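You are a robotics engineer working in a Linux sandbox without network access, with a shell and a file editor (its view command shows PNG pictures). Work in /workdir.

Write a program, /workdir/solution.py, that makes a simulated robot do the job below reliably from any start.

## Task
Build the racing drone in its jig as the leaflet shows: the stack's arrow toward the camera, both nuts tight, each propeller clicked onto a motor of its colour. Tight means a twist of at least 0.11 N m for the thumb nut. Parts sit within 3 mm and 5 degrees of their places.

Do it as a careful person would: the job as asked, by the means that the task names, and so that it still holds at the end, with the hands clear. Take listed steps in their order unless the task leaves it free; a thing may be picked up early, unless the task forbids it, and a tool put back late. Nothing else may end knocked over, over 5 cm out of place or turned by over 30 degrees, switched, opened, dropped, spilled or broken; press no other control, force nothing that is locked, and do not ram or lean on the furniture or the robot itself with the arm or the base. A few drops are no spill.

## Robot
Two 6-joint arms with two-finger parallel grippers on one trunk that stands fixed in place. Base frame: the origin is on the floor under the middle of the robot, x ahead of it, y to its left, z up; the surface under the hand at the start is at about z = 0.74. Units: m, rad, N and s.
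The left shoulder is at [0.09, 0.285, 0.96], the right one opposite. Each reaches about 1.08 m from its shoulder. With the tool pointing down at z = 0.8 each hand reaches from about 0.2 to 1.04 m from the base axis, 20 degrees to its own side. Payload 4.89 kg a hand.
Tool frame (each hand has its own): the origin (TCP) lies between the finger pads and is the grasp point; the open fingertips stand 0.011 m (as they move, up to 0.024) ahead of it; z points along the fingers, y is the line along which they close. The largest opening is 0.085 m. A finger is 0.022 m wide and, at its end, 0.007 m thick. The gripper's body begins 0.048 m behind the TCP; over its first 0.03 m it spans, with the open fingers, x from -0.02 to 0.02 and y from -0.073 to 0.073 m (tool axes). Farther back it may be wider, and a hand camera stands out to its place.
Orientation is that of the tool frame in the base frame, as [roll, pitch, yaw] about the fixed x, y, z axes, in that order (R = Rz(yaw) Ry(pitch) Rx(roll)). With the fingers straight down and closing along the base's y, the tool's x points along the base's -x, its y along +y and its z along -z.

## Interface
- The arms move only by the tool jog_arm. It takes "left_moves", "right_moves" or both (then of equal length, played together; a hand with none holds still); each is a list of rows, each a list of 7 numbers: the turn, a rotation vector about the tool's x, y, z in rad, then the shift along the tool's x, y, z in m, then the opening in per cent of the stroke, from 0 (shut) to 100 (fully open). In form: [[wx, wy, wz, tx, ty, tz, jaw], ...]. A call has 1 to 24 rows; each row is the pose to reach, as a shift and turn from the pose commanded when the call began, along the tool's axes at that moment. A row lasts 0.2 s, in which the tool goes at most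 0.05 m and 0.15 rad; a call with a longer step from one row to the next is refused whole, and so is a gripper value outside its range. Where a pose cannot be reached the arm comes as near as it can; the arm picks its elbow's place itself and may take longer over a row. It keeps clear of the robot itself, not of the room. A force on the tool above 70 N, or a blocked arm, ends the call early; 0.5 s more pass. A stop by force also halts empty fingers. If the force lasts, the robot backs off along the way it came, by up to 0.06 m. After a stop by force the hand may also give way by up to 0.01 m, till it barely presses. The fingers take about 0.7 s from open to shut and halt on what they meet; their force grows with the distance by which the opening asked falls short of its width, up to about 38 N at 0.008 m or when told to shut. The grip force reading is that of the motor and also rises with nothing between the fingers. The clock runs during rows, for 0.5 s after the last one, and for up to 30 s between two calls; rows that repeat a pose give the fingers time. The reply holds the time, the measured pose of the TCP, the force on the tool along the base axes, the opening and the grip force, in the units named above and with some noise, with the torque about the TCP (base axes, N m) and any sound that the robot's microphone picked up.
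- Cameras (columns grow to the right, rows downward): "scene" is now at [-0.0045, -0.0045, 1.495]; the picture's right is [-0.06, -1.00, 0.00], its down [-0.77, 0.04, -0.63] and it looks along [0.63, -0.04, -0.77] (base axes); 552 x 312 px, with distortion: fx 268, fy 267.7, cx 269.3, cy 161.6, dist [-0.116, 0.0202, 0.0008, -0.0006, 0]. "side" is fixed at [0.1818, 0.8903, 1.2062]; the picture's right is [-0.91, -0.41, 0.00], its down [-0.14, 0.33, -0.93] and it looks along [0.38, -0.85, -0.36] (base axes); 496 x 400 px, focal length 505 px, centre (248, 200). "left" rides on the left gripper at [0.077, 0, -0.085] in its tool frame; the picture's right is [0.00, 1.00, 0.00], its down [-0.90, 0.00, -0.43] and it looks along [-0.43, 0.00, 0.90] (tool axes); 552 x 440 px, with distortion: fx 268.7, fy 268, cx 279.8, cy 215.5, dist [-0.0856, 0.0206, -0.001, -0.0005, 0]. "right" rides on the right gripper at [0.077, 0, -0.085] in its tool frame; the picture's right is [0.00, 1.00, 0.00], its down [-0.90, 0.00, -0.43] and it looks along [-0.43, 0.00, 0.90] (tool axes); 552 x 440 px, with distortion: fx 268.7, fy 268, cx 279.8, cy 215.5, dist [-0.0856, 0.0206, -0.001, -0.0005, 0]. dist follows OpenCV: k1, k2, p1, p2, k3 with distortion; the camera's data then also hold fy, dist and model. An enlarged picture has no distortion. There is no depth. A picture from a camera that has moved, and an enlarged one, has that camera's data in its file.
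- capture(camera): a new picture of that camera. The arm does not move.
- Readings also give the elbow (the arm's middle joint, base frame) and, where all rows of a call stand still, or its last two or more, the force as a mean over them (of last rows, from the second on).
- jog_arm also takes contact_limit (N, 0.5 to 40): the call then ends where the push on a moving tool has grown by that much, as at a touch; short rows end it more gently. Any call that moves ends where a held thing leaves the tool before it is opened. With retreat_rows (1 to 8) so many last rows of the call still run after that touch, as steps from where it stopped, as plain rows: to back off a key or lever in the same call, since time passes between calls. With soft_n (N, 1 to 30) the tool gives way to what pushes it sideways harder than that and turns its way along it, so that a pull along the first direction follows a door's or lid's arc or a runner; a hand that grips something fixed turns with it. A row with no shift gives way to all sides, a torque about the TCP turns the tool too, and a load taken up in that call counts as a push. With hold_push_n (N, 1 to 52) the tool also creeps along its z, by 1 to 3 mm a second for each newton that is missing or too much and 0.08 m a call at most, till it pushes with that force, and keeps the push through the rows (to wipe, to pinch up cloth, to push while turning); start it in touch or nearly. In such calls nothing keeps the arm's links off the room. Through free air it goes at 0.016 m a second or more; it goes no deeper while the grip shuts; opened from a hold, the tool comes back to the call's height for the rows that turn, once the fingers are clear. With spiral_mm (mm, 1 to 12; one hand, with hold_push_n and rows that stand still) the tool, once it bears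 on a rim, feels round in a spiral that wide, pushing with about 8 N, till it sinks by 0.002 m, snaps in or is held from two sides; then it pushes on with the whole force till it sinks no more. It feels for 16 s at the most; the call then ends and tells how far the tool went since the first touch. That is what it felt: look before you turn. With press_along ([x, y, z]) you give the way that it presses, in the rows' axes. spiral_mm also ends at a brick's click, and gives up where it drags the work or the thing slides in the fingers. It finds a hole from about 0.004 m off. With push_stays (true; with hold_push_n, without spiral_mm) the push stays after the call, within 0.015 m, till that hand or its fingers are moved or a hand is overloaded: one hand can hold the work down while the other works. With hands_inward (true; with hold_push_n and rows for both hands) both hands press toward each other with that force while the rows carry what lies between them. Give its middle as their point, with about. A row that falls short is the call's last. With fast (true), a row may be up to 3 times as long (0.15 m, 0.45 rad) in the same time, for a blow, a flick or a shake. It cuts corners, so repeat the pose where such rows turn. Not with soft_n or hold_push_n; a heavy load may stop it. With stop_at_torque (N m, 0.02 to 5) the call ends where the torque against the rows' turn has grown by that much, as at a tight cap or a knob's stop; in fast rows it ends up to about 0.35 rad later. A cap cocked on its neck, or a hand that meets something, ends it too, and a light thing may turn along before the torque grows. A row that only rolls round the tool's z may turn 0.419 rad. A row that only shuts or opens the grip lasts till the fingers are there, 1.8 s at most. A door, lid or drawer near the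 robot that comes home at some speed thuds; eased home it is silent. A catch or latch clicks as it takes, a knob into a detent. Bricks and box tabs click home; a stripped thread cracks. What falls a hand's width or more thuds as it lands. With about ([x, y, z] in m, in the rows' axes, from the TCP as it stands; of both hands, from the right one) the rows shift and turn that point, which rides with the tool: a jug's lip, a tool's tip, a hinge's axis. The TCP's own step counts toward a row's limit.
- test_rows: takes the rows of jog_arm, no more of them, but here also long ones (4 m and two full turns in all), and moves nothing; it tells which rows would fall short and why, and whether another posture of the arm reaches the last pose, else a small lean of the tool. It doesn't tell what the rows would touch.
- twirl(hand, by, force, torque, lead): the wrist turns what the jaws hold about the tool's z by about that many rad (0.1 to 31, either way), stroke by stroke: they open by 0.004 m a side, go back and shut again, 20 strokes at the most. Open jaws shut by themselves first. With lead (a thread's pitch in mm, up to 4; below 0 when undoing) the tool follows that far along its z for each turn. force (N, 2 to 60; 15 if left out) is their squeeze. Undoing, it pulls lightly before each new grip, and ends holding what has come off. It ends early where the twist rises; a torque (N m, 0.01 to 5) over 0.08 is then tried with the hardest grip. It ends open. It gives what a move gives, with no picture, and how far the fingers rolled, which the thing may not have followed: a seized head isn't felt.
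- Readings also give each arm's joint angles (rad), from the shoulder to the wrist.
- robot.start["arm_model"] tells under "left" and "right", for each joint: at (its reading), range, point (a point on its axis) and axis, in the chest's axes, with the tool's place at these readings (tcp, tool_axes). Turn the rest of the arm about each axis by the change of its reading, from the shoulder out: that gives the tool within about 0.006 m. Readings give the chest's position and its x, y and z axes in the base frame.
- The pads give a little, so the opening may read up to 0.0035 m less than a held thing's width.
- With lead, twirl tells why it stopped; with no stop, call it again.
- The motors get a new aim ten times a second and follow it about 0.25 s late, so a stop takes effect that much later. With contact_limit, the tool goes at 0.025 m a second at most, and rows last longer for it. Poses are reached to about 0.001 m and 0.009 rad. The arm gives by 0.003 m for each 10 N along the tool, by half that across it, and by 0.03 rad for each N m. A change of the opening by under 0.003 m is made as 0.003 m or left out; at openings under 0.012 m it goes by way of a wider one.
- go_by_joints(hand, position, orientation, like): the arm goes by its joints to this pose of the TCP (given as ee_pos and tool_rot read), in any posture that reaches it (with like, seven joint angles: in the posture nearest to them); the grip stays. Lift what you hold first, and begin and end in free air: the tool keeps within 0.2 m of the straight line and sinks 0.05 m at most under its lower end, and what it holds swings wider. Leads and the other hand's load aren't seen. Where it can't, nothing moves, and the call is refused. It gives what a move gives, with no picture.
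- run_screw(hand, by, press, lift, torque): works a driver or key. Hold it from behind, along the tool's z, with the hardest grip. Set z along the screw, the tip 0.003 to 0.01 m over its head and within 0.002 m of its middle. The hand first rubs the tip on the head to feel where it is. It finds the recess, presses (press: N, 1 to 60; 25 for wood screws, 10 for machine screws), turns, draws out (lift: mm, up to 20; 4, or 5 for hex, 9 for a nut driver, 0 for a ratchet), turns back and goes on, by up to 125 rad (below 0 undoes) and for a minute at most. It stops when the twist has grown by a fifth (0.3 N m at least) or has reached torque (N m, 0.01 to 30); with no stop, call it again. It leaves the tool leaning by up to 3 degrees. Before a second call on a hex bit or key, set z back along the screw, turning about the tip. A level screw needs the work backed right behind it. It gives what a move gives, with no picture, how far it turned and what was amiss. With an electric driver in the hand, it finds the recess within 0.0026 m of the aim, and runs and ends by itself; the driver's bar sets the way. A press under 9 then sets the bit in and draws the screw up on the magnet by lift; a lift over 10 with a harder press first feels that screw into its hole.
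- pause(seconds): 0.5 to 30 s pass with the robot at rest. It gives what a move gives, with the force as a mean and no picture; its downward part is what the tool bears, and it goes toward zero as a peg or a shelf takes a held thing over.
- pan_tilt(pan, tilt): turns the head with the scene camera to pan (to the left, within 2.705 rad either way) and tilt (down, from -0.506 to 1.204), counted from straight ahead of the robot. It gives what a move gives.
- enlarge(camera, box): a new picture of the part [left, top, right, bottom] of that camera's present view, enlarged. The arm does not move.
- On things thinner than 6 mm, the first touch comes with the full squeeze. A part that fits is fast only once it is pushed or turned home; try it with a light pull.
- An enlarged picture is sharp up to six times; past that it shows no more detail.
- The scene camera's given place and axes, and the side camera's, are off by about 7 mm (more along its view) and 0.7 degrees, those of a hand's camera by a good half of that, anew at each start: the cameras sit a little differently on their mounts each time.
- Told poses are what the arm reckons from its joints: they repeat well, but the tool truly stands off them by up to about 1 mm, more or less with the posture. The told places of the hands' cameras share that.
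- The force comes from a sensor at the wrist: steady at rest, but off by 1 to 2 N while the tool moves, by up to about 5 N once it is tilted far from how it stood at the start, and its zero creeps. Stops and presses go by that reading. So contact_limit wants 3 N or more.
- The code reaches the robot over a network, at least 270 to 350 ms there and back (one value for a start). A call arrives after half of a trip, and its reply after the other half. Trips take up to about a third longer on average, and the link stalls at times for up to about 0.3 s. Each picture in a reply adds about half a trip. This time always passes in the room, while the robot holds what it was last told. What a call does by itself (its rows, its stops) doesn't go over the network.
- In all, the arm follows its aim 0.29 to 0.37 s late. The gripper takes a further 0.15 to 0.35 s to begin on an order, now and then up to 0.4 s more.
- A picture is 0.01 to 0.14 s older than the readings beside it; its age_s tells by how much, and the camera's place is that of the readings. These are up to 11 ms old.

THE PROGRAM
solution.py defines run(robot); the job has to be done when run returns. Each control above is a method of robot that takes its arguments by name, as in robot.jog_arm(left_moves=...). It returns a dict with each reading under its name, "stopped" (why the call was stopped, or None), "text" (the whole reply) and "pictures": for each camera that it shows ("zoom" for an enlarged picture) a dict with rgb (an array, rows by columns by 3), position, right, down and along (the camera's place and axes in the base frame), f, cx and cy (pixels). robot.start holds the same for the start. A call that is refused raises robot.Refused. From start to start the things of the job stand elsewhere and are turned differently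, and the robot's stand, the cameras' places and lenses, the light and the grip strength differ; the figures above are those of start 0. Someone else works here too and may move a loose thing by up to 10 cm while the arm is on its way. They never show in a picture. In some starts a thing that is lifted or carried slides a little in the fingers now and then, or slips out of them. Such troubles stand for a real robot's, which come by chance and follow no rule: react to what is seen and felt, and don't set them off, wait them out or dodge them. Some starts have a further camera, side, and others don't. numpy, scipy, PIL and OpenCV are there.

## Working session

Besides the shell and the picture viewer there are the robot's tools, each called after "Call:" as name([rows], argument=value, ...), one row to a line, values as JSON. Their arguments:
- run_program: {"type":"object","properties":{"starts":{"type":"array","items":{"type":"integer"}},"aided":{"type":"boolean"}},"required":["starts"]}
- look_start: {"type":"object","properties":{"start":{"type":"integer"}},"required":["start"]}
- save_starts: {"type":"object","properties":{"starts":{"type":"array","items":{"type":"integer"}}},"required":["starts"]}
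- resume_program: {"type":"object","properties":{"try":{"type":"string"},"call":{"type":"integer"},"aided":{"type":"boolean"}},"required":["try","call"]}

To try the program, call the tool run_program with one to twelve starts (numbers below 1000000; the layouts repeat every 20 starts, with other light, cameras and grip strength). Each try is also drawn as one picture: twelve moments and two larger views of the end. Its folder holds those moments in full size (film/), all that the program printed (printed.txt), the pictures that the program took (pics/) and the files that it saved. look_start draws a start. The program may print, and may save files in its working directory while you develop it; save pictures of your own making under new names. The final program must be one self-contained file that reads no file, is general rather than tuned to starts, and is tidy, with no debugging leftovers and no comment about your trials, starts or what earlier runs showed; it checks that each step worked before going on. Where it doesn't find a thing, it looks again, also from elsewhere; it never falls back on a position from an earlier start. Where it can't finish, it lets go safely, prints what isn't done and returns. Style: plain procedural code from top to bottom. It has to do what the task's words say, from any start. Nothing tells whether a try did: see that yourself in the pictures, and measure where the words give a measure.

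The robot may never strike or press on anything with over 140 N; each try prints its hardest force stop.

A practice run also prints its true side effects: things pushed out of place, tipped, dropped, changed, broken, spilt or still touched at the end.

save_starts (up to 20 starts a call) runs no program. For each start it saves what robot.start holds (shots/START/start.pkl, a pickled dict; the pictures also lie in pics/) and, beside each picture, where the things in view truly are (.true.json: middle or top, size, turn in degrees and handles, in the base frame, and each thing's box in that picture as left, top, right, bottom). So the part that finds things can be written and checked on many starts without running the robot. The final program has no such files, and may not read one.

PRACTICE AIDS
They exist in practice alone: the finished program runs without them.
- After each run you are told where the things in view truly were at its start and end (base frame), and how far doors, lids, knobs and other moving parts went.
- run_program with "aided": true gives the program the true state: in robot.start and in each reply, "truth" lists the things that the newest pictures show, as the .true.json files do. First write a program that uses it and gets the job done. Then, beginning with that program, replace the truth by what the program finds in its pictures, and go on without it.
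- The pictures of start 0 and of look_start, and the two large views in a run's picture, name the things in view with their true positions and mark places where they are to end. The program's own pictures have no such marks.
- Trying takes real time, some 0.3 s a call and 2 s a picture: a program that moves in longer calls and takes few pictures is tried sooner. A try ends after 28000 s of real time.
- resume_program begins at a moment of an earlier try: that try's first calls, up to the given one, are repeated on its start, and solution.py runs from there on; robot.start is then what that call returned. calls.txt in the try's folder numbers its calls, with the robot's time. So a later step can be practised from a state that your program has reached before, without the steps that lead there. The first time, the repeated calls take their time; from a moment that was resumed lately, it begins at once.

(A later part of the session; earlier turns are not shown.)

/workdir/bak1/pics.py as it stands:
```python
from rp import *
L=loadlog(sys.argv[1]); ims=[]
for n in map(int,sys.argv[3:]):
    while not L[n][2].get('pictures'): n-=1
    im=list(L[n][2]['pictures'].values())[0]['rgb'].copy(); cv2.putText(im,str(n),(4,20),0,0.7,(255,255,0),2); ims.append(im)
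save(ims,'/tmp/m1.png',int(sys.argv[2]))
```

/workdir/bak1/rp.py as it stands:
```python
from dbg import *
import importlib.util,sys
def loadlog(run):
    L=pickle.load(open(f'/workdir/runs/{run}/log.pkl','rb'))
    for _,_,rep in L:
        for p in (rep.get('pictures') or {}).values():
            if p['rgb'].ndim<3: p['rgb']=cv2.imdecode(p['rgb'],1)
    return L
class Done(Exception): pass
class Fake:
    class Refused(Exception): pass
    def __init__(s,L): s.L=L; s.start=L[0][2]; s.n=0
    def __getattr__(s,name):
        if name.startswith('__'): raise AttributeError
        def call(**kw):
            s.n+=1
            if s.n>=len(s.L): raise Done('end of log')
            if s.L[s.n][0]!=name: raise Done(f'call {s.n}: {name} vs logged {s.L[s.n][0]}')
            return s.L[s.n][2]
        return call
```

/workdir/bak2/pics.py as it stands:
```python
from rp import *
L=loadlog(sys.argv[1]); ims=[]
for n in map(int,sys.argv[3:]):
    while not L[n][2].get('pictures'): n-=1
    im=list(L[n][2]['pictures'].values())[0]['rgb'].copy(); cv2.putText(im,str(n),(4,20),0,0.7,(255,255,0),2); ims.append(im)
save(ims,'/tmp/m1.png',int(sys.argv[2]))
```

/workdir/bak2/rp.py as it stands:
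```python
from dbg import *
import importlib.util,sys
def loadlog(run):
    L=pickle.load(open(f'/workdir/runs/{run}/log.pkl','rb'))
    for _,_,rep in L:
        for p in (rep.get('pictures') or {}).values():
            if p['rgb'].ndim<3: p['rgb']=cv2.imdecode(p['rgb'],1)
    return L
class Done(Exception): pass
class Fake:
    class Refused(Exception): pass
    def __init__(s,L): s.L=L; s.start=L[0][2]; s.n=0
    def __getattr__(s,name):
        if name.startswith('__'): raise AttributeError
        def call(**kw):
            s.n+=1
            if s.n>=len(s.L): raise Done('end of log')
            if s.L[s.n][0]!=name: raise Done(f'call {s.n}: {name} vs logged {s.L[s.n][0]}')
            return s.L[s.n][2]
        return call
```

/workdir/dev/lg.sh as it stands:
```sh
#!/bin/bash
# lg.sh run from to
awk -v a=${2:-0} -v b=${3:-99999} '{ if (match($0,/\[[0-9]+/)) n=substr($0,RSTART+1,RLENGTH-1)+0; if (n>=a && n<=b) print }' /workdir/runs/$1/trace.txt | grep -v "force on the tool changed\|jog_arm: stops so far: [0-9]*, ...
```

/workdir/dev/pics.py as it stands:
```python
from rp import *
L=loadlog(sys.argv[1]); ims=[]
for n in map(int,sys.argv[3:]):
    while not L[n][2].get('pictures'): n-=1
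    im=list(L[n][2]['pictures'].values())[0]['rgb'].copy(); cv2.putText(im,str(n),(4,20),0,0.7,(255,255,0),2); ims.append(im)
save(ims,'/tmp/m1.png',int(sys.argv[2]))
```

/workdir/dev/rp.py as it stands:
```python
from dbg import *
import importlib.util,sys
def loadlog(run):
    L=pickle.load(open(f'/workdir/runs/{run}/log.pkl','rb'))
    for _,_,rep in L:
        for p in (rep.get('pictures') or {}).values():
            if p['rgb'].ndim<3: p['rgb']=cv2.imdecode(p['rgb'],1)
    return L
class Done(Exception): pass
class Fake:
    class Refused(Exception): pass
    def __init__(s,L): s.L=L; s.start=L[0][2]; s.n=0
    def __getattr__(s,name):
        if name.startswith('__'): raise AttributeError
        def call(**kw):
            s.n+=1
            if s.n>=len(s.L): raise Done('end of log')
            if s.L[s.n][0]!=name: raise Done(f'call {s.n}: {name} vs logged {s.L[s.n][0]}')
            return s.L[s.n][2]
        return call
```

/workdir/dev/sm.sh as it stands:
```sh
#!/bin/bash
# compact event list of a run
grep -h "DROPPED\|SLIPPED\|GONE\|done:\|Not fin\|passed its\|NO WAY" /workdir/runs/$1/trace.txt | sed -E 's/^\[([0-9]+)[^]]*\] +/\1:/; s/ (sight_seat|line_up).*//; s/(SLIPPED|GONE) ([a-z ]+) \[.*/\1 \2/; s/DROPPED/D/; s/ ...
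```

```bash
cd /workdir/dev; ./sm.sh 014_start10; ./lg.sh 014_start10 110 230 170 | grep -v "miss\|anchor\|in hand"; echo; ./sm.sh 014_start18;  ./lg.sh 014_start18 55 200 170 | grep -v "miss\|anchor\|in hand"
```

```text
35:D blue arm 86:+blue arm 115:D red arm 148:+red arm 1043:END 
[115 304s] DROPPED red arm sight_seat [ 0.0416 -0.054 0.0867]
[123 319s] locate red arm [0.87, 0.87, 0.87, 0.87] [-0.0041 -0.0035 2.9766 0.6091 0.0806 0.7396]
[128 340s] track red arm 0.87 0.84 [ 0.0002 -0.0009 2.9814 0.6078 0.0807 0.74 ]
[129 340s] take red arm left cost 0.3 gap 0.005 [ 0. -0. 0. 0.085 0. 0.025] [0.5239 0.0943 0.7653]
[142 366s] lowered to -0.0 [-0.2 -0.1 1.2] open 0.0121
[148 372s] seated? red arm 0.86 [[-0.3, -0.1, 0.8], [-0.3, -0.1, 0.8]] [0.006 0.003 0.001]
[148 372s] done: red arm
[151 378s] track blue arm 0.91 0.85 [ 0.0004 -0.0007 1.0912 0.4064 0.2161 0.74 ]
[152 378s] take blue arm left cost 0.4 gap 0.005 [ 0. -0. 0. 0.085 0. 0.025] [0.4456 0.2914 0.7654]
[166 404s] lowered to 15.9 [ 0.3 -0.9 -9. ] open 0.0121
[167 407s] wiggled [ 0.6365 -0.0753 0.7956] [ 0.1 -0.1 -7.4]
[169 410s] lowered to 16.0 [ 0.4 -1.2 -8.4] open 0.0121
[170 413s] wiggled [ 0.6369 -0.075 0.7953] [-0.1 -0.9 -8.3]
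[172 416s] lowered to 16.1 [ 0. -0.5 -10. ] open 0.0121
[173 419s] wiggled [ 0.6364 -0.0754 0.7952] [ 0.7 -0.7 -8.1]
[175 422s] lowered to 16.2 [ 0.2 -0.5 -10. ] open 0.0121
[184 434s] lowered to 18.5 [-0.3 -0.4 -3.1] open 0.0121
[185 437s] wiggled [ 0.6368 -0.0773 0.7972] [-1.3 -0.8 -0.7]
[187 440s] lowered to 18.3 [ 0.1 -0.5 -3.4] open 0.0121
[188 443s] wiggled [ 0.6363 -0.0773 0.7971] [ 0. -0.4 -1.5]
[190 446s] lowered to 18.3 [-0.2 -0.2 -3.5] open 0.0121
[191 448s] wiggled [ 0.6367 -0.0775 0.7969] [ 0. -0.6 -1.3]
[193 451s] lowered to 18.1 [-0.2 -0.2 -3.1] open 0.0121
[203 465s] lowered to 16.9 [ -1. -0.9 -10.8] open 0.0121
[204 468s] wiggled [ 0.6361 -0.0769 0.7959] [ -1.1 -1.1 -10.5]
[206 471s] lowered to 17.0 [ -1. -0.7 -10.7] open 0.0121
[207 474s] wiggled [ 0.6366 -0.0765 0.7957] [-1.3 -1. -9.1]
[209 476s] lowered to 17.0 [ -1. -0.5 -11.2] open 0.0121
[210 479s] wiggled [ 0.6358 -0.0769 0.7958] [-0.7 -0.2 -8.6]
[212 482s] lowered to 16.9 [-1.5 -0.4 -9.5] open 0.0121
[214 483s] aside blue arm [ 0.065 -0.077 0.785 0.616 0.203 0.764]
[224 502s] locate blue arm [0.92, 0.92, 0.92, 0.92] [0.0017 0.0038 0.7813 0.5586 0.1457 0.7404]
[227 516s] track blue arm 0.92 0.86 [ 0.0003 -0.0002 0.7819 0.5584 0.1455 0.74 ]
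[228 516s] take blue arm left cost 0.4 gap 0.005 [ 0. -0. 0. 0.085 0. 0.025] [0.6187 0.2054 0.7653]
[230 521s] RESYNC [ 0.6 -6.7 5.3 -1.8 -1.9 0.7] [0.1 1. 0.1]

47:+blue arm 58:D red arm 936:END 
[58 132s] DROPPED red arm sight_seat [ 0.0006 -0.0154 0.0858]
[60 138s] RESYNC [ 8.6 -3. -1.6 -0.8 0.7 3.3] [-0.1 -0.7 0.8]
[66 147s] locate red arm [0.83, 0.87, 0.87, 0.87] [-1.4799 0.711 -0.8312 0.4675 0.0679 0.758 ]
[69 167s] RESYNC [ 4.6 0. 3. -1.6 -1.3 1.9] [-0.1 0.5 0.5]
[72 169s] locate red arm [0.83, 0.83, 0.83, 0.83] [-1.5008 0.7158 -0.8376 0.4673 0.0681 0.7577]
[73 169s] take red arm left cost 11.1 gap 0.005 [ 0.715 0.715 -1.45 0.128 -0.015 0.03 ] [ 0.5625 -0.02 0.7842]
[84 215s] locate red arm [0.88, 0.89, 0.89, 0.89] [-1.5445 0.7444 -0.8406 0.468 0.0683 0.7605]
[89 228s] locate red arm [0.56, 0.56, 0.56, 0.65] [-1.7992 0.3194 -1.2668 0.4799 0.0441 0.6945]
[95 266s] locate red arm [0.91, 0.91, 0.91, 0.91] [-1.5546 0.7405 -0.8513 0.4688 0.0679 0.7577]
[100 280s] locate red arm [0.58, 0.62, 0.67, 0.73] [-1.5518 0.7477 -0.8382 0.4687 0.0682 0.76 ]
[101 280s] take red arm left cost 13.9 gap 0.005 [ 1.571 -0. -0. 0.06 -0.022 0.003] [0.5038 0.0227 0.7882]
[106 318s] aside red arm [ 0. -0. 0.57 0.456 0.201 0.776]
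[116 335s] locate red arm [0.83, 0.84, 0.84, 0.84] [-1.5274 -0.5026 0.4004 0.4054 0.1636 0.7462]
[121 367s] locate red arm [0.82, 0.83, 0.83, 0.83] [-1.5673 -0.4984 0.3949 0.4052 0.1643 0.7475]
[122 367s] take red arm left cost 6.9 gap 0.005 [ 0.512 -0.512 1.509 0.128 -0.011 0.034] [0.4936 0.2619 0.7643]
[128 410s] aside red arm [ 0.687 -0.388 2.024 0.483 0.283 0.774]
[138 431s] locate red arm [0.88, 0.88, 0.88, 0.88] [0.0102 0.0016 0.5211 0.367 0.2278 0.7398]
[141 442s] track red arm 0.85 0.75 [ 0.0002 -0.0001 0.5196 0.3669 0.228 0.74 ]
[142 442s] take red arm left cost 0.1 gap 0.005 [ 0. -0. 0. 0.085 0. 0.025] [0.4407 0.2702 0.7653]
[157 469s] lowered to 8.7 [-0.3 0. 1.4] open 0.0119
[158 472s] wiggled [ 0.5872 -0.0973 0.7884] [-0.5 -0.5 0.8]
[160 475s] lowered to 8.4 [0. 0. 1.3] open 0.0119
[161 478s] wiggled [ 0.5874 -0.0968 0.7864] [-0.5 -0.1 0.1]
[163 480s] lowered to 6.0 [ 0. -0.2 0.7] open 0.0119
[164 483s] wiggled [ 0.5874 -0.0976 0.7858] [-0.4 -1. 2.8]
[166 486s] lowered to 6.1 [ 0.1 -0.1 0.5] open 0.0119
[175 500s] lowered to 6.7 [ 0.2 -0.1 1.7] open 0.0119
[176 503s] wiggled [ 0.5868 -0.0976 0.7866] [-2. -0.1 0.9]
[178 505s] lowered to 6.5 [-0.5 0. 0.3] open 0.0119
[179 508s] wiggled [ 0.5867 -0.0975 0.7866] [-1.6 -0.4 2.6]
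[181 511s] lowered to 6.7 [-0.4 0.1 0.6] open 0.0119
[182 514s] wiggled [ 0.5867 -0.0978 0.7866] [-0.5 -0.7 0.8]
[184 517s] lowered to 6.6 [-0.6 0.2 0.9] open 0.0119
[192 529s] lowered to 9.5 [-0.7 0.2 0.1] open 0.0119
[193 532s] wiggled [ 0.5865 -0.0979 0.7886] [-2.3 1.1 -0.1]
[195 535s] lowered to 6.2 [-0.1 0.1 -0.2] open 0.0119
[196 538s] wiggled [ 0.5866 -0.0976 0.7865] [-0.2 -0.7 -0.2]
[198 540s] lowered to 6.5 [ 0.5 -0.3 -0.5] open 0.0119
[199 543s] wiggled [ 0.5863 -0.0981 0.7864] [ 0.1 -0.5 -0.5]
```

```bash
cd /workdir/dev; ./lg.sh 014_start10 30 112 170 | grep -v "miss\|anchor\|in hand"; python3 pics.py 014_start10 3 40 42 146 148 160 163; cp /tmp/m1.png /tmp/m2.png; python3 pics.py 014_start18 3 47 64 66 84 150 151
```

```text
[35 88s] DROPPED blue arm sight_seat [-0.0737 0.0671 0.0861]
[42 97s] locate blue arm [0.84, 0.84, 0.84, 0.84] [ 1.4842 -0.6343 -0.3762 0.4665 0.0543 0.7456]
[47 125s] locate blue arm [0.75, 0.75, 0.75, 0.76] [ 1.4812 -0.635 -0.3768 0.4662 0.0545 0.7454]
[48 125s] take blue arm left cost 10.9 gap 0.005 [-0.715 0.715 1.45 0.128 0.015 0.03 ] [ 0.5461 -0.0453 0.7799]
[53 165s] aside blue arm [-0.446 0.84 0.905 0.571 0.166 0.77 ]
[63 185s] locate blue arm [0.85, 0.85, 0.85, 0.85] [ 0.0041 -0.0047 -0.5878 0.456 0.2253 0.7398]
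[66 210s] track blue arm 0.9 0.84 [ 0.0001 -0.0008 -0.5868 0.4558 0.2252 0.74 ]
[67 210s] take blue arm left cost 0.0 gap 0.005 [ 0. -0. 0. 0.085 0. 0.025] [0.5266 0.1781 0.7654]
[80 235s] lowered to 0.2 [-1. 1. 3.1] open 0.0121
[86 242s] seated? blue arm 0.82 [[-0.2, -0.5, -0.6], [-0.2, -0.6, -0.5]] [-0.007 -0.004 0.001]
[86 242s] done: blue arm
[89 252s] RESYNC [ 3.6 2. -3.5 1.4 1.9 0.5] [-0.4 -0.6 0.4]
[92 254s] locate mid plate [0.89, 0.89, 0.89, 0.89] [ 0.2228 -0.0293 0.2473 0.5868 -0.2641 0.7504]
[93 254s] take mid plate right cost 0.2 gap 0.005 [ 0. -0. 0. 0.04 0. 0.033] [ 0.6256 -0.2619 0.7846]
[99 267s] aside mid plate [ 0.004 -0. 0.248 0.577 -0.525 0.773]
[107 286s] track red arm 0.9 0.86 [-0.0007 -0.0005 -1.8439 0.7779 0.3439 0.74 ]
[108 286s] take red arm left cost 0.2 gap 0.005 [ 0. -0. 0. 0.085 0. 0.025] [0.755 0.2621 0.7654]
```

View /tmp/m2.png

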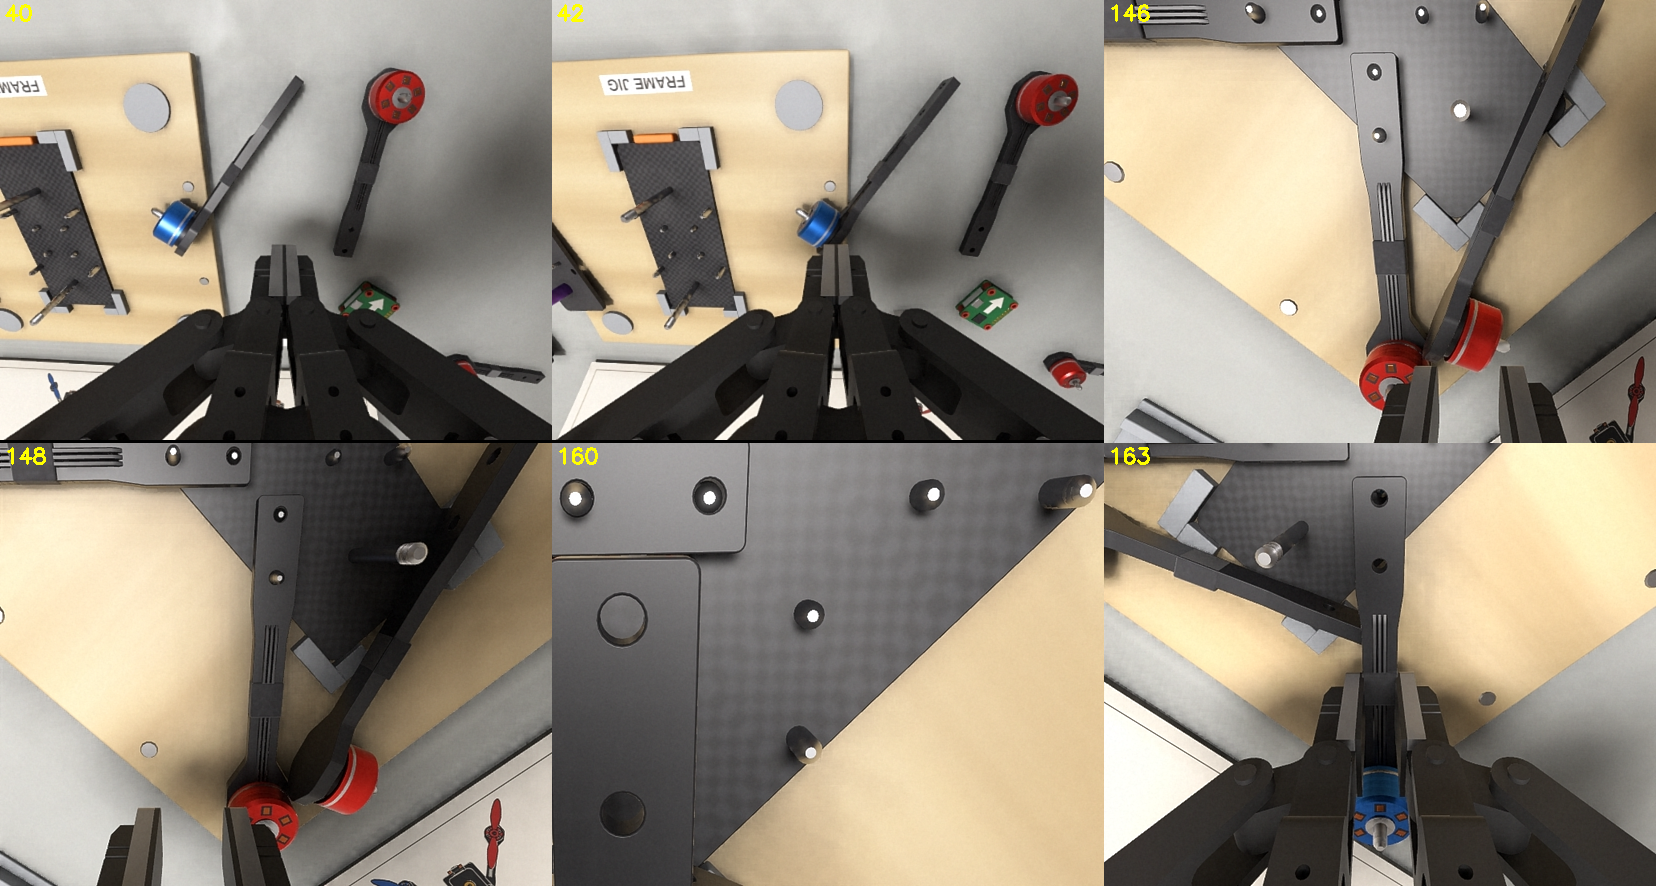

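View /tmp/m1.png

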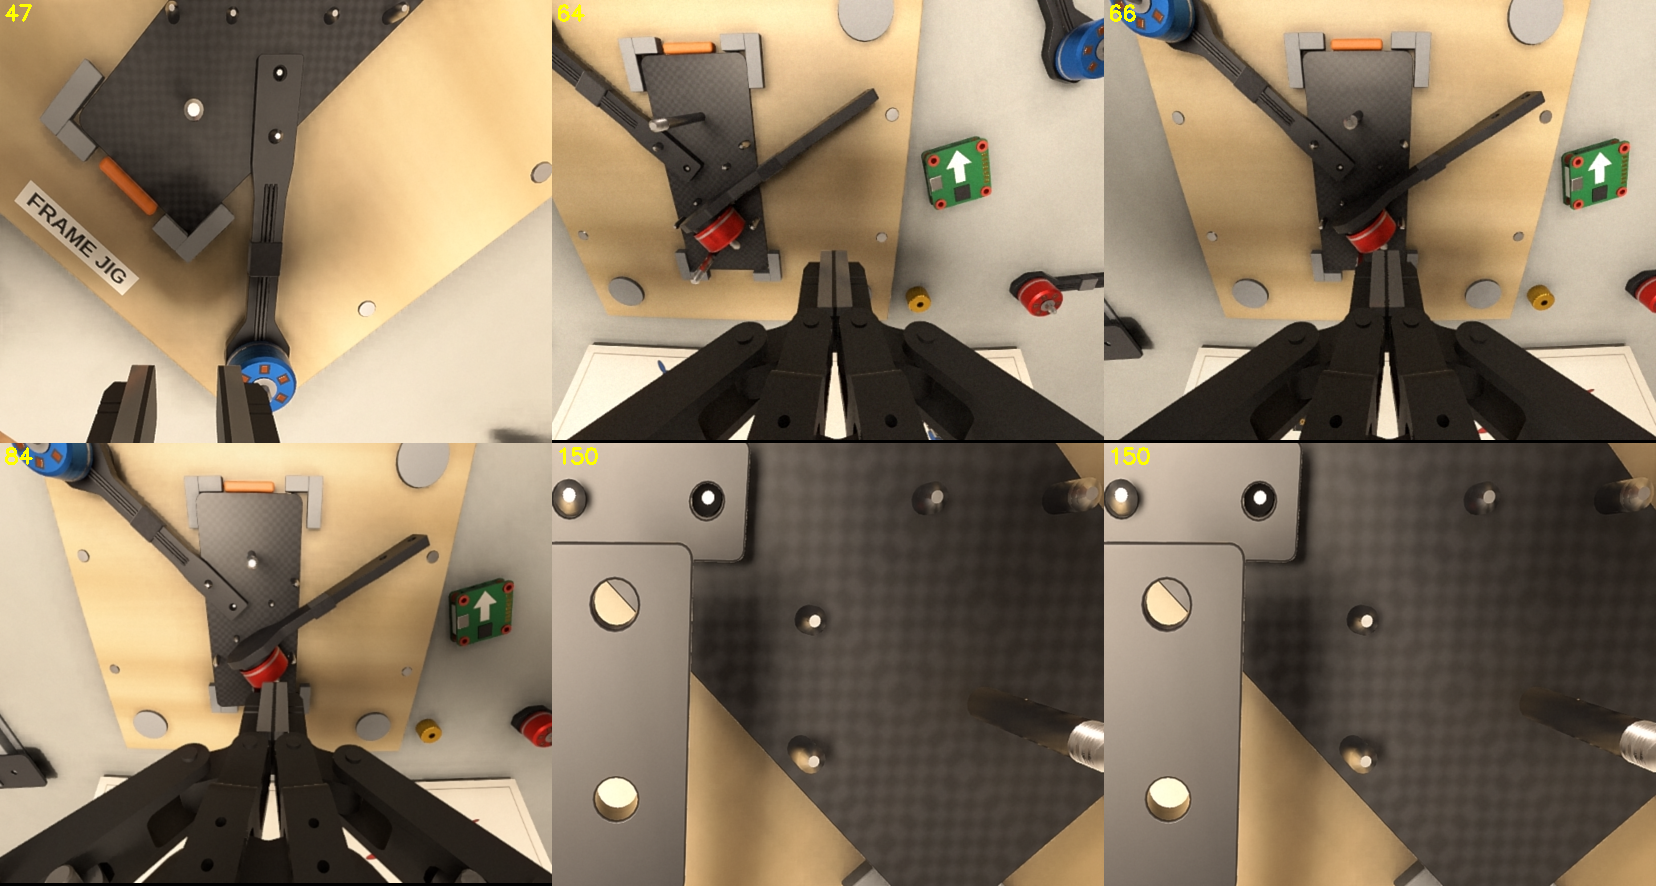

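```bash
cd /workdir/dev; ./lg.sh 014_start18 140 260 170 | grep -v wiggled; python3 pics.py 014_start18 3 146 150 153 169 170 173
```

```text
[141 442s] track red arm 0.85 0.75 [ 0.0002 -0.0001 0.5196 0.3669 0.228 0.74 ]
[142 442s] take red arm left cost 0.1 gap 0.005 [ 0. -0. 0. 0.085 0. 0.025] [0.4407 0.2702 0.7653]
[146 449s] in hand [0.76, 0.76, 0.77] 0.76 [ 1.6 2.6 -1.2 -0.4 -0.4 0. ] open 0.0119
[149 457s] in hand [0.86, 0.87, 0.87] 0.86 [ 2.4 0.5 -1.4 -0. 0.1 0.1] open 0.0119
[150 457s] anchor bottom plate 0.32 [-1.2 -0.3 -0.6 -0. -0.9 -0. ]
[153 462s] in hand [0.87, 0.87, 0.88] 0.87 [ 1.8 2.3 -0.2 -0. 0. 0.2] open 0.0119
[153 462s] miss [[0.4, 0.24, -0.23], [0.43, 0.26, -0.24]] tilt 0.0
[154 464s] miss [[0.4, 0.44, -0.23], [0.43, 0.46, -0.24]] tilt 0.0
[155 465s] miss [[-0.7, -0.56, 0.67], [-0.67, -0.54, 0.66]] tilt 0.0
[156 466s] miss [[0.65, -0.02, -0.03], [0.61, -0.06, -0.04]] tilt 0.0
[157 469s] lowered to 8.7 [-0.3 0. 1.4] open 0.0119
[160 475s] lowered to 8.4 [0. 0. 1.3] open 0.0119
[163 480s] lowered to 6.0 [ 0. -0.2 0.7] open 0.0119
[166 486s] lowered to 6.1 [ 0.1 -0.1 0.5] open 0.0119
[169 489s] in hand [0.83, 0.85, 0.85] 0.83 [ 2. 1. 0.8 -0. -0. 0.1] open 0.0119
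[170 489s] anchor bottom plate 0.36 [-1. -0.4 -0.5 -0.1 -0.9 -0. ]
[173 494s] in hand [0.78, 0.88, 0.9] 0.88 [ 4.8 39. -0.6 -0.2 0.1 3. ] open 0.0119
[173 494s] miss [[0.19, 0.36, 2.6], [0.21, 0.4, 1.87]] tilt 0.039
[174 497s] miss [[-0.03, 0.26, 0.48], [-0.12, 0.17, 0.42]] tilt 0.004
[175 500s] lowered to 6.7 [ 0.2 -0.1 1.7] open 0.0119
[178 505s] lowered to 6.5 [-0.5 0. 0.3] open 0.0119
[181 511s] lowered to 6.7 [-0.4 0.1 0.6] open 0.0119
[184 517s] lowered to 6.6 [-0.6 0.2 0.9] open 0.0119
[187 520s] in hand [0.86, 0.87, 0.86] 0.86 [ 0.8 0.3 -0.3 0. -0. -0. ] open 0.0119
[188 520s] anchor bottom plate 0.35 [ -0.3 0.1 -10.1 0.6 0.1 -0. ]
[191 525s] in hand [0.9, 0.9, 0.91] 0.9 [ 1.4 1.6 0.7 -0. 0. 0.2] open 0.0119
[191 525s] miss [[0.1, -0.04, 1.67], [0.09, -0.05, 1.63]] tilt 0.007
[192 529s] lowered to 9.5 [-0.7 0.2 0.1] open 0.0119
[195 535s] lowered to 6.2 [-0.1 0.1 -0.2] open 0.0119
[198 540s] lowered to 6.5 [ 0.5 -0.3 -0.5] open 0.0119
[201 546s] lowered to 6.3 [-0.4 0.1 -0.7] open 0.0119
[203 548s] aside red arm [-0.033 -0.039 -0.803 0.527 0.225 0.765]
[213 567s] locate red arm [0.85, 0.85, 0.85, 0.85] [ 0.0218 -0.0008 -0.8045 0.4691 0.2856 0.7413]
[216 595s] track red arm 0.88 0.82 [ 0.0001 -0.0004 -0.8073 0.4694 0.2854 0.74 ]
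[217 595s] take red arm left cost 0.1 gap 0.005 [ 0. -0. 0. 0.085 0. 0.025] [0.5281 0.224 0.7653]
[221 602s] in hand [0.9, 0.9, 0.91] 0.9 [-0.2 1.8 -4.9 -0.5 -0.3 -0. ] open 0.0119
[224 609s] in hand [0.58, 0.85, 0.81] 0.85 [ 3.9 67.7 0. -0.1 0.2 4.6] open 0.0119
[225 609s] anchor bottom plate 0.36 [-0.5 -0.5 -0.8 0.5 -0. -0. ]
[228 614s] in hand [0.86, 0.86, 0.87] 0.86 [ 1.7 -0.4 0.8 -0. -0. -0.1] open 0.0119
[228 614s] miss [[0.02, 0.15, 1.22], [0.09, 0.21, 1.16]] tilt 0.005
[229 618s] lowered to 8.5 [ 0.4 0.4 -1.7] open 0.0119
[232 623s] lowered to 5.5 [ 0.7 0. -1.7] open 0.0119
[235 629s] lowered to 5.6 [ 0.9 0.1 -1.4] open 0.0119
[238 635s] lowered to 5.7 [ 0.8 -0.1 -2. ] open 0.0119
[241 638s] in hand [0.81, 0.82, 0.82] 0.81 [ 0.4 2. 0.7 0. -0.1 0.2] open 0.0119
[242 638s] anchor bottom plate 0.26 [ 0.1 -0.1 -1.3 0. 0.4 0. ]
[244 641s] in hand [0.85, 0.85, 0.85] 0.85 [ 1.7 0.1 1. 0. -0.1 -0.1] open 0.0119
[245 641s] anchor bottom plate 0.63 [-0.4 0.1 12.3 -0.5 -2.3 0. ]
[248 647s] in hand [0.87, 0.87, 0.88] 0.87 [ 0.5 -1.5 -1.5 -0. 0.2 -0.2] open 0.0119
[248 647s] miss [[0.76, -0.56, 2.13], [0.78, -0.55, 2.19]] tilt 0.003
[249 649s] miss [[0.26, 0.1, 2.1], [0.25, 0.09, 2.03]] tilt 0.004
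[250 651s] lowered to 14.9 [-0.7 -0.5 -4.2] open 0.0119
[253 657s] lowered to 8.6 [-1.3 -0.4 -4.3] open 0.0119
[256 664s] lowered to 3.5 [-0.4 -0.8 -2.9] open 0.0119
[259 670s] lowered to 3.6 [-0.9 -0.8 -3.5] open 0.0119
```

View /tmp/m1.png

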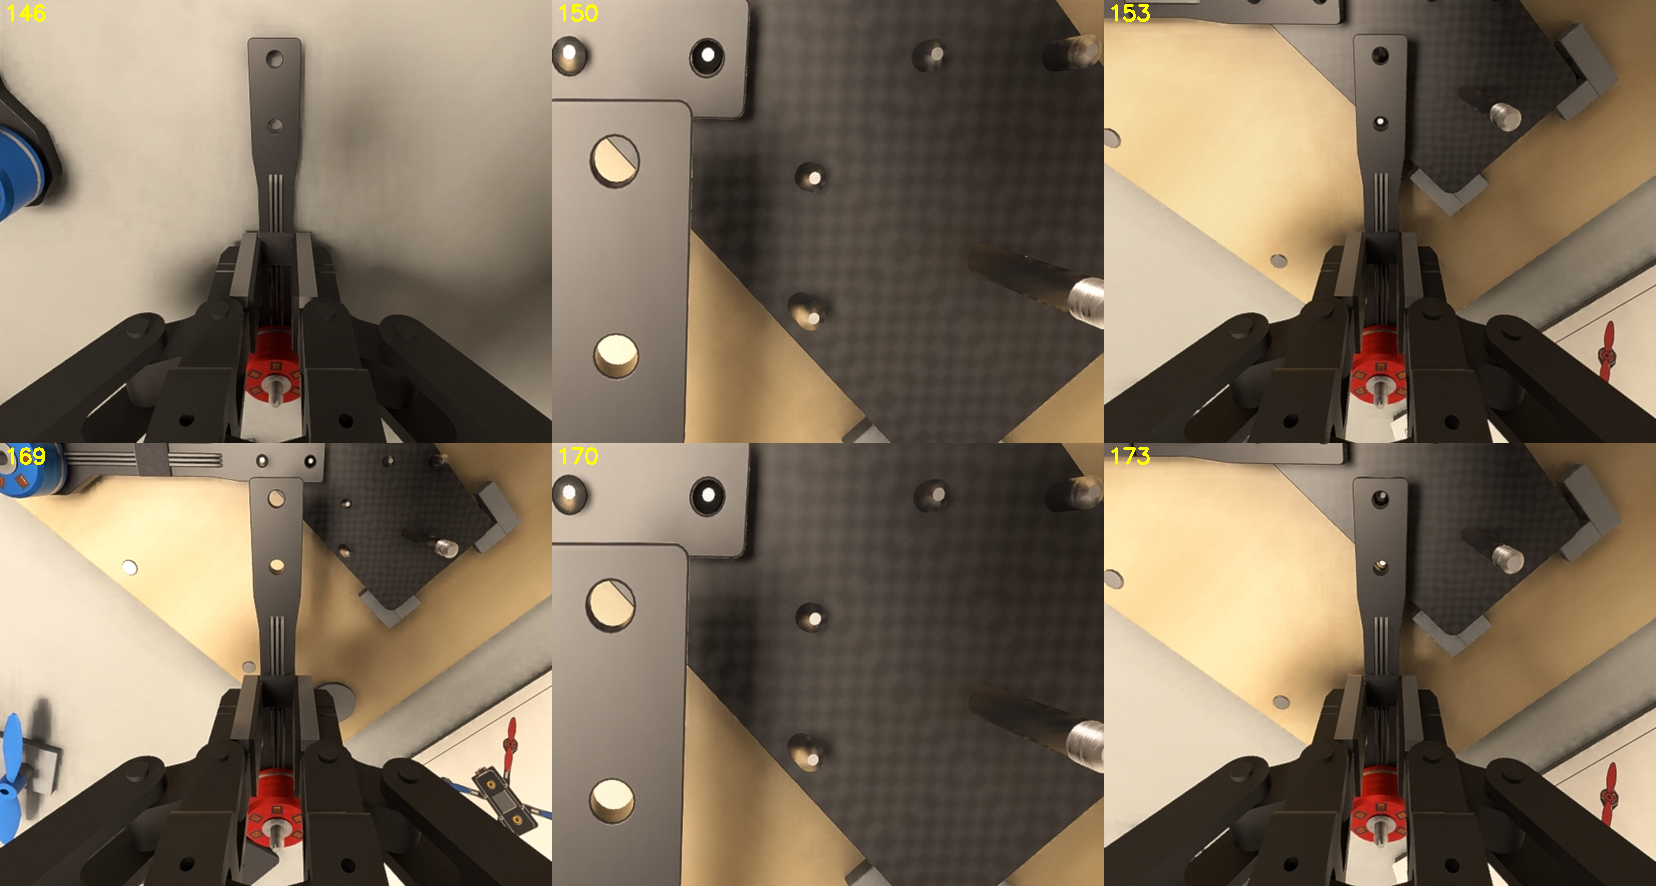

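```bash
cd /workdir/dev; ls ../runs/014_start18 ../runs/014_start18/film; ./lg.sh 014_start18 20 108 200 | grep -v "wiggled\|miss \|in hand"; python3 pics.py 014_start18 3 34 35 45 84 100 110
```

```text
../runs/014_start18:
calls.txt
film
film.png
log.pkl
pics
printed.txt
solution.py
trace.txt

../runs/014_start18/film:
00_0s.png
01_40s.png
02_93s.png
03_162s.png
04_311s.png
05_466s.png
06_660s.png
07_917s.png
08_1188s.png
09_1486s.png
10_1737s.png
11_1942s.png
[20 47s] jig left 0.82 0.9 [ 0.0096 0.0018 -0.0048 0.5228 -0.0352 0.75 ]
[20 47s] fix [ -4.21 -6.41 -1.59 3.08 2.75 -0.56 526.32 -34.57 -5.8 ] rms 0.46
[24 54s] seen red arm [[0.61, 0.334], [0.336, 0.328]] [0.65, 0.68, 0.76, 0.83, 0.92]
[24 54s] seen blue arm [[0.437, 0.167], [0.317, 0.072]] [0.85, 0.86, 0.87, 0.88, 0.91]
[24 54s] seen mid plate [[0.614, -0.355]] [0.41, 0.46, 0.7, 0.81]
[24 54s] seen stack [[0.524, 0.121]] [0.85, 0.9, 0.92, 0.94, 0.95]
[24 54s] seen camera [[0.566, 0.322]] [0.64, 0.76, 0.82, 0.87, 0.88]
[24 54s] seen top plate [[0.688, -0.319]] [0.51, 0.52, 0.54, 0.69, 0.99]
[24 54s] seen nut [[0.352, -0.019], [0.629, 0.109]] [0.95, 0.96, 0.98, 0.99, 0.99]
[24 54s] seen red propeller [[0.433, -0.35], [0.393, -0.368]] [0.69, 0.92, 0.93, 0.98, 0.99]
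[24 54s] seen blue propeller [[0.471, -0.332], [0.512, -0.314]] [0.94, 0.94, 0.94, 0.96, 0.96]
[27 77s] track blue arm 0.9 0.84 [ 0.0001 -0.0003 1.5909 0.438 0.1667 0.74 ]
[28 77s] take blue arm left cost 0.2 gap 0.005 [ 0. -0. 0. 0.085 0. 0.025] [0.4363 0.2517 0.7653]
[37 96s] anchor bottom plate 0.95 [ 0.2 -0.1 0. 0.4 -0.4 0. ]
[41 106s] lowered to 0.6 [ 0.1 -0.2 1. ] open 0.0119
[47 113s] anchor bottom plate 0.75 [-0.9 0.3 -3.5 0.3 -0.5 0. ]
[47 113s] seated? blue arm 0.8 [[-0.4, -0.7, -0.9], [-0.4, -0.7, -0.8]] [ 0.001 -0.005 0. ]
[47 113s] done: blue arm
[50 118s] track red arm 0.9 0.86 [ 0.0002 0.0005 -1.2974 0.3375 0.3228 0.74 ]
[51 118s] take red arm left cost 0.1 gap 0.005 [ 0. -0. 0. 0.085 0. 0.025] [0.3604 0.241 0.7652]
[58 132s] DROPPED red arm sight_seat [ 0.0006 -0.0154 0.0858]
[60 138s] RESYNC [ 8.6 -3. -1.6 -0.8 0.7 3.3] [-0.1 -0.7 0.8]
[66 147s] locate red arm [0.83, 0.87, 0.87, 0.87] [-1.4799 0.711 -0.8312 0.4675 0.0679 0.758 ]
[69 167s] RESYNC [ 4.6 0. 3. -1.6 -1.3 1.9] [-0.1 0.5 0.5]
[72 169s] locate red arm [0.83, 0.83, 0.83, 0.83] [-1.5008 0.7158 -0.8376 0.4673 0.0681 0.7577]
[73 169s] take red arm left cost 11.1 gap 0.005 [ 0.715 0.715 -1.45 0.128 -0.015 0.03 ] [ 0.5625 -0.02 0.7842]
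[76 202s] missed 0.0331
[84 215s] locate red arm [0.88, 0.89, 0.89, 0.89] [-1.5445 0.7444 -0.8406 0.468 0.0683 0.7605]
[89 228s] locate red arm [0.56, 0.56, 0.56, 0.65] [-1.7992 0.3194 -1.2668 0.4799 0.0441 0.6945]
[95 266s] locate red arm [0.91, 0.91, 0.91, 0.91] [-1.5546 0.7405 -0.8513 0.4688 0.0679 0.7577]
[100 280s] locate red arm [0.58, 0.62, 0.67, 0.73] [-1.5518 0.7477 -0.8382 0.4687 0.0682 0.76 ]
[101 280s] take red arm left cost 13.9 gap 0.005 [ 1.571 -0. -0. 0.06 -0.022 0.003] [0.5038 0.0227 0.7882]
[106 318s] aside red arm [ 0. -0. 0.57 0.456 0.201 0.776]
```

View /tmp/m1.png

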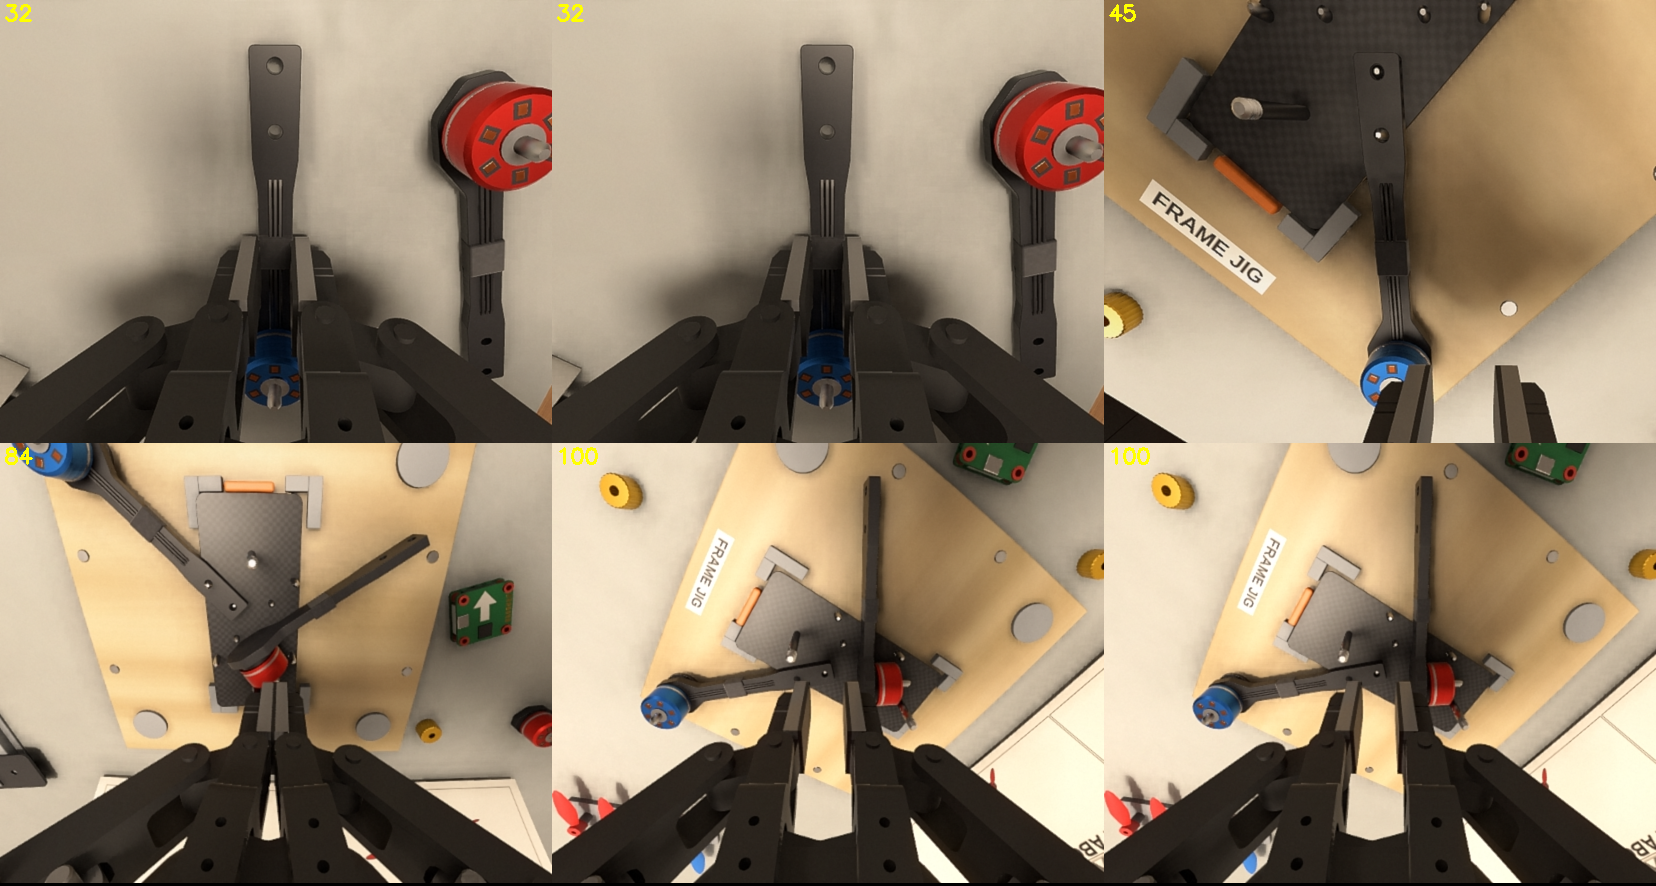

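```bash
cd /workdir/dev; ./lg.sh 014_start14 545 680 190 | grep -v "wiggled\|miss \|in hand"; echo ======; ./lg.sh 014_start19 420 620 190 | grep -v "wiggled\|miss \|in hand\|anchor"
```

```text
[547 1189s] pressed 20 -0.6 [-2.1 -1.3 19.6] False
[548] jog_arm: heard: snap
[548 1191s] pressed 30 -1.8 [-4.4 -2.8 29.5] True
[549 1193s] done: red propeller
[552 1198s] track red propeller 0.93 0.86 [ 0. -0. 1.3678 0.299 -0.2749 0.756 ]
[553 1198s] take red propeller right cost 1.0 gap 0.005 [ 0. -0. 0. -0. 0. 0.026] [ 0.299 -0.2749 0.7818]
[561 1213s] anchor red arm 0.97 [-0.7 -1.3 -2.7 1.2 0.6 0. ]
[562 1216s] DROPPED red propeller line_up [ 0.0904 -0.0906 0.0707]
[569 1226s] locate red propeller [0.95, 0.95, 0.95, 0.95] [ 0.4786 0.0007 -0.5805 0.555 -0.2169 0.7466]
[572 1232s] track red propeller 0.94 0.89 [ 0.4786 0.001 -0.5818 0.5554 -0.2166 0.7459]
[573 1232s] take red propeller right cost 3.3 gap 0.005 [ 0. -0.262 0. -0.006 0. 0.028] [ 0.5465 -0.2252 0.7713]
[581 1247s] anchor red arm 0.94 [-0.8 -0.7 -2.1 0.2 0.4 0. ]
[586 1258s] lowered to -0.9 [ 0.4 -0.5 0.4] open 0.0151
[592 1268s] pressed 20 0.3 [-4.7 -1.7 19. ] False
[593 1271s] pressed 30 0.3 [-7.9 -3.1 30.8] False
[594 1273s] pressed 40 0.2 [-7.4 -4.3 40.2] False
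[595 1275s] pressed 50 0.2 [-9.6 -5.1 49.7] False
[602 1284s] locate red propeller [0.84, 0.84, 0.84, 0.84] [-0.0281 -0.0401 2.3566 0.5677 -0.1742 0.7785]
[605 1294s] track red propeller 0.9 0.81 [-0.0282 -0.04 2.3574 0.5675 -0.1741 0.7785]
[606 1294s] take red propeller right cost 1.5 gap 0.005 [ 0. -0. 3.142 0. -0. 0.026] [ 0.5667 -0.1747 0.8043]
[614 1306s] anchor red arm 0.95 [-0.5 -0.4 1.3 -0.9 -0.4 0. ]
[621 1318s] lowered to 3.2 [ 1.4 -2. -0.5] open 0.0151
[627 1329s] pressed 20 -3.6 [-4.1 -0.8 19.1] False
[628 1331s] pressed 30 -3.6 [-7.5 -2.3 31.1] False
[629 1334s] pressed 40 -3.7 [-8.8 -3. 38.3] False
[630 1336s] pressed 50 -3.7 [-11.9 -3.8 50.6] False
[637 1345s] locate red propeller [0.86, 0.86, 0.87, 0.87] [-0.0126 -0.0225 2.4184 0.5675 -0.1745 0.7795]
[640 1351s] track red propeller 0.92 0.84 [-0.0001 -0. 2.4185 0.5673 -0.1743 0.7795]
[641 1351s] take red propeller right cost 0.4 gap 0.005 [ 0. -0. 3.142 0. -0. 0.026] [ 0.5673 -0.1743 0.8053]
[649 1362s] anchor red arm 0.95 [ 0.1 -0.7 15. 0.1 -1.6 0. ]
[654 1372s] lowered to -0.4 [ 0.1 -0.1 -0.5] open 0.0149
[660 1383s] pressed 20 0.2 [-4.5 -1.1 21.1] False
[661 1385s] pressed 30 0.2 [-5.2 -2.5 30.6] False
[662 1388s] pressed 40 0.1 [-7.5 -3.3 40.2] False
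[663 1390s] pressed 50 0.1 [-9.6 -3.9 49.5] False
[670 1399s] locate red propeller [0.84, 0.85, 0.85, 0.85] [ 0.0189 -0.0154 -0.7687 0.5678 -0.1748 0.7793]
[673 1409s] track red propeller 0.9 0.8 [-0. -0.0001 -0.7681 0.5674 -0.1744 0.7793]
[674 1409s] take red propeller right cost 0.4 gap 0.005 [ 0. -0. 0. -0. 0. 0.026] [ 0.5674 -0.1744 0.8051]
======
[426 929s] DROPPED blue propeller sight_seat [0.1251 0.0755 0.0705]
[434 944s] locate blue propeller [0.86, 0.87, 0.88, 0.88] [ 0.0811 -0.0306 -1.4136 0.5866 0.0288 0.7389]
[437 952s] track blue propeller 0.83 0.69 [ 0.0813 -0.0303 -1.4202 0.5862 0.029 0.74 ]
[438 952s] take blue propeller left cost 3.5 gap 0.0035 [ 0. -0.489 0. -0.011 0. 0.028] [0.5826 0.0392 0.7678]
[440 959s] touched 4.1 [ 0. 1.1 -2.1]
[447 969s] locate blue propeller [0.92, 0.92, 0.92, 0.92] [ 0.0514 -0.0742 -1.416 0.5862 0.0283 0.74 ]
[450 978s] track blue propeller 0.89 0.79 [ 0.0514 -0.0742 -1.4134 0.5864 0.0286 0.74 ]
[451 978s] take blue propeller left cost 5.6 gap 0.0035 [ 0. -0.262 0. -0.006 0. 0.028] [0.5832 0.035 0.7673]
[453 985s] touched 0.6 [-1.7 1.8 -1. ]
[466 1008s] lowered to 10.5 [ 1. 0. -0.6] open 0.0152
[469 1013s] lowered to 10.5 [-0.1 0.5 -1.1] open 0.0152
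[472 1019s] lowered to 10.2 [-0.4 0.2 -1.1] open 0.0152
[475 1025s] lowered to 10.3 [ 0.3 0.1 -0.1] open 0.0152
[483 1036s] lowered to 10.3 [ 0.4 -0.2 1.1] open 0.0152
[486 1042s] lowered to 10.3 [ 0.5 -1.1 0.2] open 0.0152
[489 1048s] lowered to 10.4 [ 0. -0.5 0.5] open 0.0152
[492 1054s] lowered to 10.4 [-0.3 -0.4 1.1] open 0.0152
[502 1067s] lowered to 10.2 [0.5 0.3 0.3] open 0.0152
[505 1073s] lowered to 10.6 [-0.2 -1.1 -1.3] open 0.0152
[508 1079s] lowered to 10.2 [ 0.4 -0.4 -0.1] open 0.0152
[511 1086s] lowered to 10.3 [-0.1 -0.5 -0.1] open 0.0152
[513 1087s] aside blue propeller [ 0.134 -0.288 0.793 0.521 0.211 0.764]
[523 1104s] locate blue propeller [0.96, 0.96, 0.96, 0.96] [-0.0072 -0.0077 0.8006 0.5264 0.2183 0.7397]
[526 1111s] track blue propeller 0.96 0.91 [-0. 0. 0.7997 0.5265 0.2183 0.74 ]
[527 1111s] take blue propeller left cost 0.4 gap 0.005 [ 0. -0. 0. -0. 0. 0.026] [0.5265 0.2183 0.7658]
[533] jog_arm: stopped in row 5 (left hand): the held thing left the tool
[533 1124s] SLIPPED blue propeller [0.5496 0.1472 0.8226] 0.0
[540 1133s] locate blue propeller [0.97, 0.97, 0.97, 0.97] [-0.0028 -0.0078 0.7361 0.531 0.2033 0.7396]
[543 1139s] track blue propeller 0.95 0.91 [ 0. -0. 0.7343 0.531 0.2033 0.74 ]
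[544 1139s] take blue propeller left cost 0.4 gap 0.005 [ 0. -0. 0. -0. 0. 0.026] [0.531 0.2033 0.7658]
[557 1162s] lowered to -0.1 [-0.2 1.2 2.1] open 0.0148
[563 1173s] pressed 20 -0.4 [-4.7 3.5 20.8] False
[564 1176s] pressed 30 -0.4 [-6.8 4.5 30.8] False
[565 1178s] pressed 40 -0.4 [-9.2 5.9 40.8] False
[566 1181s] pressed 50 -0.5 [-8.4 6.7 47.6] False
[573 1190s] locate blue propeller [0.85, 0.86, 0.86, 0.86] [ 0.0265 -0.0317 -2.3715 0.5197 0.104 0.7792]
[576 1196s] track blue propeller 0.88 0.77 [ 0.0267 -0.0316 -2.3721 0.52 0.1038 0.7792]
[577 1196s] take blue propeller left cost 0.4 gap 0.005 [ 0. -0. 3.142 0. -0. 0.026] [0.5193 0.1042 0.805 ]
[591 1218s] lowered to -0.9 [-0.4 -0.6 0.4] open 0.0152
[597 1230s] pressed 20 0.2 [-4.5 3.6 20.6] False
[598 1232s] pressed 30 0.2 [-5.7 1.6 27.4] False
[599 1235s] pressed 40 0.2 [-8.6 2.4 39.8] False
[600 1237s] pressed 50 0.1 [-11.2 4.1 49.4] False
[607 1246s] locate blue propeller [0.87, 0.87, 0.87, 0.87] [-0.0319 -0.0216 0.7612 0.5204 0.1031 0.7793]
[610 1252s] track blue propeller 0.88 0.78 [-0.0318 -0.0217 0.7617 0.5205 0.1031 0.7793]
[611 1252s] take blue propeller left cost 0.4 gap 0.005 [ 0. -0. 0. -0. 0. 0.026] [0.5197 0.1036 0.805 ]
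```

```bash
cd /workdir/dev; python3 pics.py 014_start14 3 557 560 577 580 602 613; cp /tmp/m1.png /tmp/m2.png;  python3 pics.py 014_start19 3 424 456 463 526 548 573
```

```text
(no output)
```

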